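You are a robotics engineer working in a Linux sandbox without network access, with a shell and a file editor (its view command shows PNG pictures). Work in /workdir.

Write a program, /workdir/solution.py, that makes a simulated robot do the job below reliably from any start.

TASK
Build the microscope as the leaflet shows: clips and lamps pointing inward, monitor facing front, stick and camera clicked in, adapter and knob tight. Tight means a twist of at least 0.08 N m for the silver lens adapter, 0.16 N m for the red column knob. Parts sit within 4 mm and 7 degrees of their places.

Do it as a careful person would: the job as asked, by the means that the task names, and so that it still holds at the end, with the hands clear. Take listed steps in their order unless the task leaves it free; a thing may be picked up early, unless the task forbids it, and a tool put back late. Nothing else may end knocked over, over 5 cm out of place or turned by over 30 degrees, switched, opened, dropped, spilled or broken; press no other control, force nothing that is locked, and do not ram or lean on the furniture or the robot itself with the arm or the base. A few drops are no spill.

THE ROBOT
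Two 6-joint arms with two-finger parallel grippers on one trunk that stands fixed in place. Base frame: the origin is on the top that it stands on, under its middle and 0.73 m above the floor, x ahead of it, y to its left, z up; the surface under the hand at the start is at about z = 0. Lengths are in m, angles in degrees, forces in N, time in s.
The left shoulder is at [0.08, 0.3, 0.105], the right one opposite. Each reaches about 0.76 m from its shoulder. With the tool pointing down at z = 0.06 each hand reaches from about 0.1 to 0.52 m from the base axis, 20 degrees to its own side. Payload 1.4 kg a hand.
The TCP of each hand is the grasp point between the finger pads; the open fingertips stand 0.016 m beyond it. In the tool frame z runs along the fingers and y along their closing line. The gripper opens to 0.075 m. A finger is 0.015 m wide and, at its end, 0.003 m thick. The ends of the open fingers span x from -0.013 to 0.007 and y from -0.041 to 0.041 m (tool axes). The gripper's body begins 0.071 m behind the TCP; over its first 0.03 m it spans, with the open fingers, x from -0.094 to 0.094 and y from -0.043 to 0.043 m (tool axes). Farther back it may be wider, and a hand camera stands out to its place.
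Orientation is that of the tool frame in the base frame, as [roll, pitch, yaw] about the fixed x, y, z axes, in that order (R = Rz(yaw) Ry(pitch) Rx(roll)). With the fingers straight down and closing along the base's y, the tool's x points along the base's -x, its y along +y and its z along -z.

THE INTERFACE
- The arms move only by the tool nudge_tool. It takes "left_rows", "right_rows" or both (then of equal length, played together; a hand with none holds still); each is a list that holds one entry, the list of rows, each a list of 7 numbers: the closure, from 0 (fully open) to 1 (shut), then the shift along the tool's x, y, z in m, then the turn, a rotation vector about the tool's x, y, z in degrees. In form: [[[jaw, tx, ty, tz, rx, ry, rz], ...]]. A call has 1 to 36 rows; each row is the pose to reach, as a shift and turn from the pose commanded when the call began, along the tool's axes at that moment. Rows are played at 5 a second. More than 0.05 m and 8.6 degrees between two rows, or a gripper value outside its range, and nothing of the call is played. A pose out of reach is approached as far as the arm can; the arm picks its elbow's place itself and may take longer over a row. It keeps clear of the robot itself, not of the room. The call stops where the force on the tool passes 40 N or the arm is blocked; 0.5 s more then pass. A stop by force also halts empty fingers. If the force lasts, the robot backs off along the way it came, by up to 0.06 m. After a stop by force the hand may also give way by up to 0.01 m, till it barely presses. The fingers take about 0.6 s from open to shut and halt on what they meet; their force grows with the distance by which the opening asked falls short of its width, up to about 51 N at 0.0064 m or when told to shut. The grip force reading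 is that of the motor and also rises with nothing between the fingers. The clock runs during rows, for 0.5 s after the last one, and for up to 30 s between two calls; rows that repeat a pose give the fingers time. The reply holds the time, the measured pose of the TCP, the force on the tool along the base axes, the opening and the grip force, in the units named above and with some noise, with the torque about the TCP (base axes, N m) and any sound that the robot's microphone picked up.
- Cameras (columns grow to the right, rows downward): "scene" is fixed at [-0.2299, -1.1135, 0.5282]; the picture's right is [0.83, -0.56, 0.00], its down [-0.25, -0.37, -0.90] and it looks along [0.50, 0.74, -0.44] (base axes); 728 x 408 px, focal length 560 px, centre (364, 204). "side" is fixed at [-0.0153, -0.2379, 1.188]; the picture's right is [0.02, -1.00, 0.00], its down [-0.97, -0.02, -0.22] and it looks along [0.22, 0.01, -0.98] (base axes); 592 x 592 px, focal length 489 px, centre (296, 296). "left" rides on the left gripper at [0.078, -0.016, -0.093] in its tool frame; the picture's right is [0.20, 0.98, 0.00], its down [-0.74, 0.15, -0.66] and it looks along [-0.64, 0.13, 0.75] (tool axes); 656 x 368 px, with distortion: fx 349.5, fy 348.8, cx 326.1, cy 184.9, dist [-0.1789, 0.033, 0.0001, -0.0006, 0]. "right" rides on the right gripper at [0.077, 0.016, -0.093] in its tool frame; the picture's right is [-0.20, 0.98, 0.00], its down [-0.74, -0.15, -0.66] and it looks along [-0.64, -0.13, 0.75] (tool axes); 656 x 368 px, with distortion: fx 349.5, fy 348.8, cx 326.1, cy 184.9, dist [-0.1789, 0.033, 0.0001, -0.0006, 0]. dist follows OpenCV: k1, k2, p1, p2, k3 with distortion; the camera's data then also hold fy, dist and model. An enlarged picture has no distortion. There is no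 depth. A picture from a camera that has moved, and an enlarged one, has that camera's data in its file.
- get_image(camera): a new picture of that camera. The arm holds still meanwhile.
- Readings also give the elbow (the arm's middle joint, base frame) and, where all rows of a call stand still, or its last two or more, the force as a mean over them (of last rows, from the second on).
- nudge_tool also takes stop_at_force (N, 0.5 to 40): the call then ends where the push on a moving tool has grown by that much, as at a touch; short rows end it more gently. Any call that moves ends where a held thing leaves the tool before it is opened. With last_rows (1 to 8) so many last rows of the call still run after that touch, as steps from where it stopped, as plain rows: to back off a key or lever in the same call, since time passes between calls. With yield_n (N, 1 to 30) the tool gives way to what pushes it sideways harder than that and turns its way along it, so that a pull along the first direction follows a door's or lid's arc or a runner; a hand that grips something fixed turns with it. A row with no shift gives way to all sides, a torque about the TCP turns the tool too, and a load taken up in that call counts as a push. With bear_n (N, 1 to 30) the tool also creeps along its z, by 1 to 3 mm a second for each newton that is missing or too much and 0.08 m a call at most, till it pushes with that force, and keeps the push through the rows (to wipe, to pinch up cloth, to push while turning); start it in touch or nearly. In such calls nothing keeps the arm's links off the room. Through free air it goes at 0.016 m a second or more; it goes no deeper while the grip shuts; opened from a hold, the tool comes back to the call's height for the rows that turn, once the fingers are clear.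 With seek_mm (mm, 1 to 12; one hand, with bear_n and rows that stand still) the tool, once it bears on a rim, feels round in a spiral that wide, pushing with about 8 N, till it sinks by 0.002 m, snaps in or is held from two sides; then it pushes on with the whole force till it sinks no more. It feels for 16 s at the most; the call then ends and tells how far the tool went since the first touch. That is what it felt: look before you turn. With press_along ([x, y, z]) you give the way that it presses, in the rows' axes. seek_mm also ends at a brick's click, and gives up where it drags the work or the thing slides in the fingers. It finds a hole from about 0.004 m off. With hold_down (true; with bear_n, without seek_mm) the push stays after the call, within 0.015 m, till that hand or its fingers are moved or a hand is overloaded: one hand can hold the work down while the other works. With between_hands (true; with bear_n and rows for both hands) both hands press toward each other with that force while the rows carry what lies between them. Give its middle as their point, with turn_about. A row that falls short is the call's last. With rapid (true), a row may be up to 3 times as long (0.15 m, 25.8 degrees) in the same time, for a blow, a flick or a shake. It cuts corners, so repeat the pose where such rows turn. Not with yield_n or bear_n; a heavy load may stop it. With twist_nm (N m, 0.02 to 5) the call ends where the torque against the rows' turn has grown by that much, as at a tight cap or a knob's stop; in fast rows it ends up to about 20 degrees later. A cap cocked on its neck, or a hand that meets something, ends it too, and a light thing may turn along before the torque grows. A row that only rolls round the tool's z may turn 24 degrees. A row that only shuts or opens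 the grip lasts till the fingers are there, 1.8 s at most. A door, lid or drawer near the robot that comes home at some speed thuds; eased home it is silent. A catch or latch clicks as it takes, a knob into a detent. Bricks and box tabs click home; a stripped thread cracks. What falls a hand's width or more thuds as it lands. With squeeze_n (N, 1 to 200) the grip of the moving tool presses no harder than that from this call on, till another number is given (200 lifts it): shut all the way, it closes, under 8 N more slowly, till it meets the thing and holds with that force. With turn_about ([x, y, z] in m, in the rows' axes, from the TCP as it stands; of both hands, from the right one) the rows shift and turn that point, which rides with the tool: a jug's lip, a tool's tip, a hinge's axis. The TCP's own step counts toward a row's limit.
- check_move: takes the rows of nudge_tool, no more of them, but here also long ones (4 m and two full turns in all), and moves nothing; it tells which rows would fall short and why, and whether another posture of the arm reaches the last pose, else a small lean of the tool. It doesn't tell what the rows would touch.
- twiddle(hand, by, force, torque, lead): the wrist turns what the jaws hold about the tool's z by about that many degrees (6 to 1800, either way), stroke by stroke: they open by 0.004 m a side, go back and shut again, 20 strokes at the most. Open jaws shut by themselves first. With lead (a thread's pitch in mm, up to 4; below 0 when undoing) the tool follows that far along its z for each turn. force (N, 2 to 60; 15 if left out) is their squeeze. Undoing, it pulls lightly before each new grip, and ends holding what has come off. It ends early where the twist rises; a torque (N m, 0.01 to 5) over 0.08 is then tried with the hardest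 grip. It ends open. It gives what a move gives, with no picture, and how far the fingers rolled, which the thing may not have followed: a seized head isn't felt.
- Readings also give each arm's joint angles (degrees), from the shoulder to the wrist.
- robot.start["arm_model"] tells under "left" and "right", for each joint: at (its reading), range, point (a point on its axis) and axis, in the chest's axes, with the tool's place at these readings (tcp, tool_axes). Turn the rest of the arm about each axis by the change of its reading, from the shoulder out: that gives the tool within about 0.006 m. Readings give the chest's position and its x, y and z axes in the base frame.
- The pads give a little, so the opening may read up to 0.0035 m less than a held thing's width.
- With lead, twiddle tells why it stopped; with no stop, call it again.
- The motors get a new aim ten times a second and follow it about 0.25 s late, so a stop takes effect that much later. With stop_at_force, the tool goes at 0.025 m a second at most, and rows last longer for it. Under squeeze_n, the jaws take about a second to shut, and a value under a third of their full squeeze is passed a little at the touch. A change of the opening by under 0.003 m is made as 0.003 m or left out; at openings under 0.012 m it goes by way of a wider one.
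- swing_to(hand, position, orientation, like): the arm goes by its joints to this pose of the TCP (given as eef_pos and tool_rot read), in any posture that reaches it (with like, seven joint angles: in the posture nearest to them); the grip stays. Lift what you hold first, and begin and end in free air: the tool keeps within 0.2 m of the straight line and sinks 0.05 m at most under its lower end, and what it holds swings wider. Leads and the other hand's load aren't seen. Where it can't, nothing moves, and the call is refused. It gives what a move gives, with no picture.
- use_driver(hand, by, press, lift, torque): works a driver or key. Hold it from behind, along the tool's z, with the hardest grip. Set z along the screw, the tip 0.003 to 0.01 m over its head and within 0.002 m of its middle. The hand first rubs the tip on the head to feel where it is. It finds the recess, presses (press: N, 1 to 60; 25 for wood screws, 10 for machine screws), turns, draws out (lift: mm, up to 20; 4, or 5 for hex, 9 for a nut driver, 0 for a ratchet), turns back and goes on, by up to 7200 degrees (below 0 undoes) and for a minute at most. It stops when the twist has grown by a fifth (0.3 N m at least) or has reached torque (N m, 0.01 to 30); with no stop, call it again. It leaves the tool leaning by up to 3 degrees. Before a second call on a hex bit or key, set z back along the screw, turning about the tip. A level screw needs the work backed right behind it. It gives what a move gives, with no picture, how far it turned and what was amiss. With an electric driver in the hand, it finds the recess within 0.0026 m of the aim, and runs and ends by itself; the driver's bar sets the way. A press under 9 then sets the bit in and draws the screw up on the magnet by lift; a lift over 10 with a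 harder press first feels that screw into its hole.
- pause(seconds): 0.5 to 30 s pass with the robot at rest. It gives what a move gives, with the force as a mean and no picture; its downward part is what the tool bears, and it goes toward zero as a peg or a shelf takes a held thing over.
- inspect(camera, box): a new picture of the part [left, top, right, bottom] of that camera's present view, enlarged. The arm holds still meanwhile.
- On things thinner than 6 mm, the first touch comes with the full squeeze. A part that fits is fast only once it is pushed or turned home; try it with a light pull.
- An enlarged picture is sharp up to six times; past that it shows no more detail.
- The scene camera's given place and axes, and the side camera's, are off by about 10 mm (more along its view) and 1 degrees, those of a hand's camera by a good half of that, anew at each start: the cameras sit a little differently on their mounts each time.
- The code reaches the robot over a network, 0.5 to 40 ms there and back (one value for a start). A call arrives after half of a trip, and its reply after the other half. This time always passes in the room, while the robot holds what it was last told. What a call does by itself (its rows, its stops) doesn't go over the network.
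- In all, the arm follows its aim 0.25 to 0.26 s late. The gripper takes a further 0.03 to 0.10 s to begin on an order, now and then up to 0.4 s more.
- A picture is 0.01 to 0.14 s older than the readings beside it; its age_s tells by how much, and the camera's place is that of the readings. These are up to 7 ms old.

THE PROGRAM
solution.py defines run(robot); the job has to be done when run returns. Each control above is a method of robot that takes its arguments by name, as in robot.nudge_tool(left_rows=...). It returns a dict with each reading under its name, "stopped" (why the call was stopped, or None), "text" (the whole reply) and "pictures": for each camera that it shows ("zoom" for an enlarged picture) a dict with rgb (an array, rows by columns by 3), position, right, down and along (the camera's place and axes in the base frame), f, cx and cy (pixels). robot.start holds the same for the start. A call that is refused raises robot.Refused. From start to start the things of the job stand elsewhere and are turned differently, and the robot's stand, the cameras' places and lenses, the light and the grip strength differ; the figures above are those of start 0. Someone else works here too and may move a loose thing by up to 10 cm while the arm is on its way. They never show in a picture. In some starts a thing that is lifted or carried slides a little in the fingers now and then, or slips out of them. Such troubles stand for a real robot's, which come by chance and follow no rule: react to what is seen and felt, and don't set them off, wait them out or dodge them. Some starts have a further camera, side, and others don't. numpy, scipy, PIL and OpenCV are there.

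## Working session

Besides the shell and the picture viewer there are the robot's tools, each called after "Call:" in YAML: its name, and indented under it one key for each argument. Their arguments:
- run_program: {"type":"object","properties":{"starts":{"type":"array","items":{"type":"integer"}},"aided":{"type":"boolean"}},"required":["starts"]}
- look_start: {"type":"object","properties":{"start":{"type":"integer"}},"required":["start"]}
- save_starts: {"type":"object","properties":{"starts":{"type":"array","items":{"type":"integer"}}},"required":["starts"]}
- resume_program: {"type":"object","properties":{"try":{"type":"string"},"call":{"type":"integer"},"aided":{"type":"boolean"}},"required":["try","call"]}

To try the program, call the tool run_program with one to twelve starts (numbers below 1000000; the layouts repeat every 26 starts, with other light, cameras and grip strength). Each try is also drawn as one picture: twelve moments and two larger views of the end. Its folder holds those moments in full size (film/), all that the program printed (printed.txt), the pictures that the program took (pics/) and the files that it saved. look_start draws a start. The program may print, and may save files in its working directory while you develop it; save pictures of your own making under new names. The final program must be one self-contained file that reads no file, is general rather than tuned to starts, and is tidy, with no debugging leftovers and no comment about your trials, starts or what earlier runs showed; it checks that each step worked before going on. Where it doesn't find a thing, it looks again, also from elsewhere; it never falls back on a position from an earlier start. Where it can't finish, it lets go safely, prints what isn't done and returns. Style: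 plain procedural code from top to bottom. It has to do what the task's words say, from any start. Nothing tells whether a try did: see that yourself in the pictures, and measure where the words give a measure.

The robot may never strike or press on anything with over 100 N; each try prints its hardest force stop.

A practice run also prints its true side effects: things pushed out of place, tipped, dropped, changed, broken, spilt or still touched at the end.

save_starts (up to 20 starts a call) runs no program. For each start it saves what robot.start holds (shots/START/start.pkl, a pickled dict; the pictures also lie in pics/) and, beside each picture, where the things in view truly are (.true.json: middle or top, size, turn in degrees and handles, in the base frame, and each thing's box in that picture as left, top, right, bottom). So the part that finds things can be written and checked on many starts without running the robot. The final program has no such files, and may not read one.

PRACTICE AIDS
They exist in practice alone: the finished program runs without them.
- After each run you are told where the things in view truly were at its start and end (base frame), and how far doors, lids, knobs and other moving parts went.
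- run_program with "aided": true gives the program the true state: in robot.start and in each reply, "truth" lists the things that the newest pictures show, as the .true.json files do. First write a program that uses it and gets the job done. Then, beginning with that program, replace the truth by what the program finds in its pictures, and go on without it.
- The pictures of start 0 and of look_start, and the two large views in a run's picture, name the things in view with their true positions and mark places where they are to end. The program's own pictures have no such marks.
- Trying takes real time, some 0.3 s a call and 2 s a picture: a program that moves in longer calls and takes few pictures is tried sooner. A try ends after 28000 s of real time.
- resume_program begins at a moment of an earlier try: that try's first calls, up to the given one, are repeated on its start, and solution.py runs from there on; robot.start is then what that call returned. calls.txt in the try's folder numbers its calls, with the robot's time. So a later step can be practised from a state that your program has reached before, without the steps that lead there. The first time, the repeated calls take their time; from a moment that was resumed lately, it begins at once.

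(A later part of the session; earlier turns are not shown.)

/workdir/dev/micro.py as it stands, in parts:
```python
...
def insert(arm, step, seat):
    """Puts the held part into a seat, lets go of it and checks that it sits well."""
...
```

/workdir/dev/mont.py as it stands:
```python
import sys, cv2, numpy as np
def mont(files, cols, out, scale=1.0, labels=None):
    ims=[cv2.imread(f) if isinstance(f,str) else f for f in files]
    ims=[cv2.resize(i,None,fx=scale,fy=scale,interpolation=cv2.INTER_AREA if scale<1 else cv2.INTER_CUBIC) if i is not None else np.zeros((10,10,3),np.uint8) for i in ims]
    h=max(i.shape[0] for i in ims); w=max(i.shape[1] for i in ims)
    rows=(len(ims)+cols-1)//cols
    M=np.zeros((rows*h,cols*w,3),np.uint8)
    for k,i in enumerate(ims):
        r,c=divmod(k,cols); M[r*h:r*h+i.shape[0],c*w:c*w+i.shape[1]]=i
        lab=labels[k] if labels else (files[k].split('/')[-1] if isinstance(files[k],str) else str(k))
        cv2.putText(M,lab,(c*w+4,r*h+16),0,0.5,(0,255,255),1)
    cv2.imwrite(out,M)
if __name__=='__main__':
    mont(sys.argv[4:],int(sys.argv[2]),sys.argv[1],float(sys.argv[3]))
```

```bash
cd /workdir; grep -n "see_load" dev/dbg.py | cut -c1-200; wc -l dev/micro.py; ls src; ls runs | tail -15
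```

```text
134:    after('see_load',lambda r,arm:print(N(arm),'load',True,vec(pose(-PAD)@arm.load.pose@arm.load.first_grip@pose(PAD)).round(1)))
2243 dev/micro.py
10_head.py
20_shapes.py
30_kit.py
40_arm.py
50_move.py
60_sight.py
70_look.py
80_plan.py
90_hands.py
95_build.py
037_start53
037_start54
037_start62
038_start30
038_start32
038_start33
038_start34
038_start38
038_start39
038_start40
038_start43
038_start57
038_start70
038_start73
038_start80
```

```bash
cd /workdir; cat dev/dbg.py | cut -c1-200
```

```text
"""dev helpers: logging hooks, drawing, state save/restore"""
import os; os.environ.setdefault('OPENBLAS_NUM_THREADS','1'); os.environ.setdefault('OMP_NUM_THREADS','1')
import sys,time,pickle,copy,traceback
sys.path.insert(0,'/workdir/dev')
import micro as m
from micro import *
from mont import mont
np.set_printoptions(precision=3,suppress=True,linewidth=170)
cv2.setNumThreads(1)
def vec(T): return (to_vector(T)*[1000,1000,1000,1/DEG,1/DEG,1/DEG]).round(2)
def draw(pic,items,scale=1.0,text=''):
    im=np.clip(pic.soft[...,::-1],0,255).astype(np.uint8); g=np.log(0.5)/np.log(max(0.1,min(0.5,im.mean()/255))); im=(255*(im/255.)**g).astype(np.uint8)
    im=cv2.resize(im,None,fx=scale,fy=scale,interpolation=cv2.INTER_CUBIC)
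    for S,T,others,col in items:
        P,n=visible_edges(pic,S,T,others)
        for x,y in (project(pic,apply(T,P))+0.5)*scale-0.5: cv2.circle(im,(int(x*8),int(y*8)),7,col,-1,cv2.LINE_AA,3)
    cv2.putText(im,text,(4,im.shape[0]-8),0,0.55,(255,0,255),2)
    return im
class Spy:
    def __init__(s,robot,n=0): s._r=robot; s.n=n; s.start=robot.start; s.Refused=robot.Refused; s.last=robot.start; s.truth=robot.start.get('truth'); s.spent=0; s.log=[]; s.zoom=None
    def __getattr__(s,k):
        f=getattr(s._r,k)
        def g(**kw):
            t=time.time(); r=f(**kw); s.spent+=time.time()-t; s.n+=1; s.last=r if k not in('inspect','get_image','check_move') else s.last
            if r.get('truth'): s.truth=r['truth']
            if 'zoom' in (r.get('pictures') or {}): s.zoom=r['pictures']['zoom']
            s.log.append((s.n,k,kw,{a:b for a,b in r.items() if a not in('pictures','arm_model')}))
            extra=[l for l in r.get('text','').split('\n') if l and not l.startswith(('time_s','left_','right_','chest','left joints allow','right joints allow')) and k!='inspect']
            if (r.get('stopped') or extra) and k!='get_image': print(f'   [{s.n}]',str(r.get('stopped') or '').replace('; the commanded pose is now the measured one',''),*extra)
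            return r
        return g
def unpack(path):
    job,n=pickle.load(open(path,'rb')); vars(job).setdefault('snaps',0)
    job.done={LEAFLET[i]:v for i,v in (enumerate(job.done) if isinstance(job.done,list) else job.done.items())}
    for a in job.arms.values():
        if a.load: vars(a.load).setdefault('first_grip',a.load.grip)
    return job,n
def save(job,name):
    r,d=job.robot,job.done; job.robot=None; job.done={LEAFLET.index(k):v for k,v in d.items()}; pickle.dump((job,r.n),open(name+'.pkl','wb')); job.robot,job.done=r,d; print(f'[{r.n}] saved {name}')
def load(robot,path):
    job,n=unpack(path); job.robot=Spy(robot,n); job.failures=0; take_readings(job,robot.start)
    return job
def slim(pic):
    p=Record(**{k:v for k,v in vars(pic).items() if k not in('soft','arm','fingers')}); p.hand=pic.arm.hand; p.opening=pic.arm.opening; p.contents=copy.deepcopy(pic.arm.job.contents); return p
PICS=[]; T0=time.time(); OUT=sys.stdout
def tolog(): sys.stdout=open('log.txt','w',buffering=1)
def say(*a): print(*a); print(*a,file=OUT)
def revive(run,state='surveyed'):
    job,n=unpack(f'/workdir/runs/{run}/{state}.pkl'); P={p.n:p for p in pickle.load(open(f'/workdir/runs/{run}/pics.pkl','rb'))}
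    import glob
    files=sorted(glob.glob(f'/workdir/runs/{run}/pics/*_zoom.png'),key=lambda f:int(os.path.basename(f).split('_')[0]))
    calls=[n for n,k,kw,r in pickle.load(open(f'/workdir/runs/{run}/log.pkl','rb')) if k=='inspect']; files=dict(zip(calls[::-1],files[::-1]))
    def get(n):
        p=Record(**vars(P[n])); p.arm=job.arms[p.hand]; p.fingers=finger_shape(round(p.opening,1))
        p.soft=cv2.GaussianBlur(cv2.imread(files[n])[...,::-1].astype(np.float32),(0,0),0.7)
        job.places=dict(p.places); job.contents=p.contents; p.arm.load=p.load; p.arm.mount=p.mount
        return p
    return job,P,get

def hook(pictures=True):
    os.makedirs('fits',exist_ok=True)
    fit0,photo0,measure0=m.fit,m.photograph,m.measure
    def photo(arm,points):
        pic=photo0(arm,points); pic.n=arm.job.robot.n; pic.truth=arm.job.robot.truth; pic.load=copy.copy(arm.load); pic.places=dict(arm.job.places); pic.mount=arm.mount; PICS.append(slim(pic)); return
    def meas(pic,name,guess,cover):
        T,score,info=measure0(pic,name,guess,cover); d=vec(inv(guess)@T)
        if not getattr(m,'QUIET',False):
            print(f'   [{pic.n}] {pic.arm.hand[0]} {name} {score:.2f} d={d.round(1)}',versus(pic.truth,name,T))
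            if pictures:
                o=occluders(pic,name,T); cv2.imwrite(f'fits/{pic.n:04d}_{name.replace(" ","_")}.jpg',draw(pic,[(shape_of(name),inv(pic.pose)@T,o,(0,255,255))],1,f'{pic.n} {name} {score:.2f}'))
        return T,score,info
    m.photograph,m.measure=photo,meas
def finish(job):
    pickle.dump(PICS,open('pics.pkl','wb')); pickle.dump(job.robot.log,open('log.pkl','wb'))
    say('real s',round(time.time()-T0),'in calls',round(job.robot.spent),'cpu',round(time.process_time()),'MB',__import__('resource').getrusage(0).ru_maxrss//1024)
TRUE={'plate':('blue stage plate',0,(0,0,-5)),'clip':('stage clip',0,(-11.4,0,-7)),'long sleeve':('long column sleeve',0,(0,0,-39)),'short sleeve':('short column sleeve',0,(0,0,-23)),
 'focus arm':('focus arm',90,(49.7,0,-14)),'bracket':('grey monitor bracket',0,(-64.5,0,-11)),'lamp':('spot lamp',0,(-10.5,0,-33)),'stick':('red memory stick',90,(0,0,-13)),
 'lens':('zoom lens',0,(0,0,-46)),'adapter':('silver lens adapter',0,(0,0,-12)),'camera':('blue camera',0,(0,0,-21)),'knob':('red column knob',0,(0,0,-9)),'monitor':('small monitor',90,(0,0,-40))}
def true_pose(truth,name,near):
    k=kind_of(name)
    if k not in TRUE or not truth: return None
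    n,dy,off=TRUE[k]; c=[pose(t['centre'],(t['yaw']+dy)*DEG*UP)@at(*off) for t in truth if t['name']==n]
    return min(c,key=lambda T:np.linalg.norm(T[:3,3]-near[:3,3]),default=None)
def versus(truth,name,T):
    W=true_pose(truth,name,T)
    if W is None: return ''
    k=kind_of(name); sym=PARTS[k].turn; d=vec(pose(T[:3,3]-W[:3,3])@pose(turn=to_vector(T@inv(W))[3:]))
    yaw=(np.degrees(np.arctan2(T[1,0],T[0,0])-np.arctan2(W[1,0],W[0,0]))+sym/2)%sym-sym/2 if sym else 0
    return f'err={d[:3].round(1)} tilt={np.degrees(T[:2,2]).round(1)} yaw={yaw:.1f}'
def all_truth(P):
    out={}
    for p in P:
        for t in p.truth or []: out[(t['name'],round(t['centre'][0],2),round(t['centre'][1],2))]=t
    return list(out.values())
def state(arm,tag=''):
    r=arm.job.robot.last; h=arm.hand
    print(f'   [{arm.job.robot.n}] {tag} {h[0]} tool',vec(tool(arm))[:3],'q',(arm.joints/DEG).round(0),'F',r[h+'_contact_force'],'M',r[h+'_wrist_torque'],'open',round(arm.opening,1),'t',r['time_s'])
def snap(job,tag,cam='scene',box=None):
    r=job.robot.inspect(camera=cam,box=box)['pictures']['zoom'] if box else job.robot.get_image(camera=cam)['pictures'][cam]
    cv2.imwrite(f'fits/{job.robot.n:04d}_{tag}.jpg',np.asarray(r['rgb'])[...,::-1])
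def trace(*names):
    for n in names:
        def wrap(f,n=n):
            def g(*a,**k):
                t=time.time(); r=f(*a,**k); arm=next((x for x in a if hasattr(x,'hand')),None)
                if arm: state(arm,n)
                return r
            return g
        setattr(m,n,wrap(getattr(m,n)))
def words(p):
    tilt=lambda g:np.degrees(np.arctan2(g[2,0],-g[2,2]))
    return f'{p.cost:.2f} {p.arm.hand[0]}{-tilt(p.grip):+.0f}'+(f'~{p.skew}' if any(p.skew) else '')+('' if not p.move else f'>{p.move.taker.hand[0]}{-tilt(p.move.grip):+.0f}' if p.move.taker else '_'
def rel(arm,goal): return vec(pose(-goal[:3,3])@tool(arm)@arm.load.pose@inv(pose(turn=to_vector(goal)[3:]))).round(1)
def trace_in():
    def after(name,f):
        f0=getattr(m,name)
        def g(*a,**k): r=f0(*a,**k); f(r,*a,**k); return r
        setattr(m,name,g)
    def before(name,f):
        f0=getattr(m,name)
        def g(*a,**k): f(*a,**k); return f0(*a,**k)
        setattr(m,name,g)
    N=lambda arm:f'   [{arm.job.robot.n}]'; F=lambda arm:arm.job.robot.last[arm.hand+'_contact_force']
    after('wipe',lambda r,arm,goal,*a:print(N(arm),'wiped',rel(arm,goal),F(arm),'q',(arm.joints/DEG).round(0)))
    after('move_to_height',lambda r,arm,goal,h:print(N(arm),f'to {h/MM:.1f}',rel(arm,goal),F(arm)))
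    after('engage',lambda r,arm,step,goal,l:print(N(arm),'engage',r,rel(arm,raised(goal,step.depth))))
    after('slide_home',lambda r,arm,step,goal:print(N(arm),'slide_home',r,rel(arm,goal)))
    after('screw',lambda r,arm,step,goal:print(N(arm),'screw',r,rel(arm,goal)))
    after('stroke_range',lambda r,arm,j:print(N(arm),'stroke',r))
    after('click_in',lambda r,arm,s:print(N(arm),'click_in',r))
    after('press',lambda r,arm,f:f>6 and state(arm,f'press {f}'))
    after('twist_of',lambda r,reply,arm,axis:print(N(arm),f'twist {r:.3f}',rel(arm,axis),reply[arm.hand+'_contact_force']))
    after('close_on',lambda r,arm,*a:state(arm,'close_on'))
    after('see_load',lambda r,arm:print(N(arm),'load',True,vec(pose(-PAD)@arm.load.pose@arm.load.first_grip@pose(PAD)).round(1)))
    after('gap_to_seat',lambda r,arm,name,step,seat:print(N(arm),'GAP',name,r and round(r,2),versus(arm.job.robot.truth,name,arm.job.places[name])))
    after('see_on_parent',lambda r,arm,name,parent,*d:print(N(arm),'on parent',name,None if r is None else vec(inv(inv(arm.job.places[parent])@arm.job.places[name])@r).round(1)))
    after('clear_view',lambda r,arm,names:print(N(arm),'clear_view',arm.hand,names,round(r[1],2)))
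    after('clip_turn',lambda r,job,name,goal:print(f'   [{job.robot.n}] CLIP',name,r and round(r,1),'true',versus(job.robot.truth,name,goal)))
    after('turn_clip',lambda r,job,name,goal:say(f'[{job.robot.n}] turned',name))
    before('find_tongue',lambda *a:Q.append(getattr(m,'QUIET',False)) or setattr(m,'QUIET',True))
    after('find_tongue',lambda r,pic,name,hub:setattr(m,'QUIET',Q.pop()) or print(f'   [{pic.n}] tongue',None if r is None else (round(float(yaw_of(inv(hub)@r)),1),versus(pic.truth,name,r))))
    def confirmed(r,pics,name,guess,lean):
        if name=='base': say(f'   [{pics[-1].n}] BASE',vec(inv(guess)@r[0]).round(1),round(r[1],2))
    after('confirm',confirmed)
    after('hovering',lambda r,arm,place:print(N(arm),'hover',round((tool_pose(arm,r)@arm.load.pose-place)[2,3]*1000)))
    before('carry_out',lambda p:print(N(p.arm),'PLAN',p.name,words(p)))
    before('insert',lambda arm,step,seat:(save(arm.job,f'held{len(arm.job.done)}'),print(N(arm),'seat',vec(seat).round(1))))
    before('find_again',lambda job,name:setattr(m,'QUIET',True))
    def found(r,job,name): m.QUIET=False; say(f'[{job.robot.n}] found again',name,vec(job.places[name]).round(0),versus(job.robot.truth,name,job.places[name]))
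    after('find_again',found)
    def begun(job,step):
        m.QUIET=False; print('=====',step.kind,job.robot.last['time_s'],round(time.time()-T0)); save(job,f'before{len(job.done)}'); pickle.dump(PICS,open('pics.pkl','wb'))
    before('persist',begun)
    before('survey',lambda job:(say('base',vec(job.places['base'])),setattr(m,'QUIET',True)))
    def surveyed(r,job):
        truth=all_truth(PICS)
        for n,T in job.places.items(): print(n,vec(T),versus(truth,n,T))
        save(job,'surveyed')
    after('survey',surveyed)
    after('begin',lambda job,robot:JOB.append(job))
    def told(text):
        job=JOB[-1]; say(f'[{job.robot.n}] >>',text)
        e=sys.exc_info()[1]
        if e:
            print(''.join(traceback.format_tb(e.__traceback__)[-5:])); m.QUIET=False
            for a in job.arms.values(): state(a,a.load.name if a.load else '-')
            save(job,f'trouble{job.robot.n}')
            if job.robot.truth is not None and len(job.done)<15:
                snap(job,'trouble'); print(brief(job.robot.truth,steps_left(job)[0].kind.split()[-1]))
    m.print=told
JOB=[]; Q=[]
def brief(truth,*names): return ' | '.join(f"{t['name'].split()[-1]} {np.array(t['centre'])*1000} yaw {t['yaw']} tilt {t['tilt']}" for n in names for t in truth if n in t['name'])
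def full(robot,path=None):
    """whole job, or the rest of it from a saved state"""
    hook(); tolog(); trace_in()
    try:
        if path:
            job=load(robot,path); JOB.append(job)
            try:
                if 'trouble' in path: m.free_hands(job); m.follow_base(job)
                m.build(job)
                m.print('built')
            except (Trouble,robot.Refused) as t: m.print(f'stopped {t}')
            m.withdraw(job)
        else: m.run(Spy(robot))
    except Exception: say(traceback.format_exc()[-1500:])
    finish(JOB[-1])
def level_views(job,name,z,count=2,near=0.13,far=0.22,lo=62,hi=88):
    arm=job.arms['right']; target=job.places[name][:3,3]*(1,1,0)+z*MM*UP; set_jaw(arm,75); last=None
    around,slant,roll,distance,up,aside=job.rng.uniform((0,lo*DEG,0,near,8*DEG,-0.3),(2*np.pi,hi*DEG,2*np.pi,far,16*DEG,0.3),(40000,6)).T
    cam=(pose(target,np.outer(around,UP))@pose(turn=np.outer(slant,(0,1,0)))@pose(np.outer(distance,UP),np.outer(roll,UP))@FINGERS_DOWN@pose(turn=np.c_[-up,aside,0*up]))
    q=joints_for(arm,cam@inv(arm.mount)); q=q[joint_room(arm,q)>4*DEG]; q=q[swing_is_safe(q)][:2500]; q=q[room_at(arm,q)>0.012]
    if len(q)==0: return say('no view',name)
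    eye=camera_pose(arm,q)[:,:3,3]; way=(eye-target)/np.linalg.norm(eye-target,axis=1)[:,None]; merit=-way[:,2]
    for i in range(len(q)):
        line=np.linspace(eye[i],target,25)
        for o,T in job.places.items():
            if o not in(name,'holder','stand','monitor' if name=='stand' else '') and distances(apply(inv(T),line),shape_of(o).solids).min()<0.015: merit[i]-=1
    for k in range(count):
        b=merit.argmax(); travel(arm,q[b]); pic=m.photograph(arm,apply(job.places[name],1.15*shape_of(name).corners)); PICS[-1].what=name; merit-=np.maximum(0,1-np.linalg.norm(way-way[b],axis=1))
def tru(job,*names):
    job.robot.get_image(camera='scene')
    return ' | '.join(f"{t['name'].split()[-1]} {np.array(t['centre'])*1000} yaw {t['yaw']} tilt {t['tilt']}" for n in names for t in job.robot.truth if n in t['name'])
```

```bash
cd /workdir; sed -i "s/after('see_load',lambda r,arm:print/after('see_load',lambda r,arm,**k:print/" dev/dbg.py; python3 - <<'E'
import re,ast,sys
sys.path.insert(0,'dev')
import micro,inspect
src=open('dev/dbg.py').read()
for m in re.finditer(r"(after|before)\('(\w+)',(lambda [^:]*|\w+)",src):
    print(m.group(1),m.group(2),m.group(3),'<>',inspect.signature(getattr(micro,m.group(2))))
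print(inspect.signature(micro.measure),inspect.signature(micro.photograph))
E
cat solution.py
```

```text
after wipe lambda r,arm,goal,*a <> (arm, goal, reach, push)
after move_to_height lambda r,arm,goal,h <> (arm, goal, height)
after engage lambda r,arm,step,goal,l <> (arm, step, goal, leeway)
after slide_home lambda r,arm,step,goal <> (arm, step, goal)
after screw lambda r,arm,step,goal <> (arm, step, goal)
after stroke_range lambda r,arm,j <> (arm, joints_at)
after click_in lambda r,arm,s <> (arm, snaps)
after press lambda r,arm,f <> (arm, force)
after twist_of lambda r,reply,arm,axis <> (reply, arm, axis)
after close_on lambda r,arm,*a <> (arm, name, grip, width)
after see_load lambda r,arm,**k <> (arm, carried=True)
after gap_to_seat lambda r,arm,name,step,seat <> (arm, name, step, seat)
after see_on_parent lambda r,arm,name,parent,*d <> (arm, name, parent, *deviations)
after clear_view lambda r,arm,names <> (arm, names)
after clip_turn lambda r,job,name,goal <> (job, name, goal)
after turn_clip lambda r,job,name,goal <> (job, name, goal)
before find_tongue lambda *a <> (pic, name, hub)
after find_tongue lambda r,pic,name,hub <> (pic, name, hub)
after confirm confirmed <> (pics, name, guess, lean)
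after hovering lambda r,arm,place <> (arm, place)
before carry_out lambda p <> (plan)
before insert lambda arm,step,seat <> (arm, step, seat)
before find_again lambda job,name <> (job, name)
after find_again found <> (job, name)
before persist begun <> (job, step)
before survey lambda job <> (job)
after survey surveyed <> (job)
after begin lambda job,robot <> (robot)
(pic, name, guess, cover) (arm, points)
import sys; sys.path.insert(0,'/workdir/dev')
from dbg import *
def run(robot): full(robot)
```

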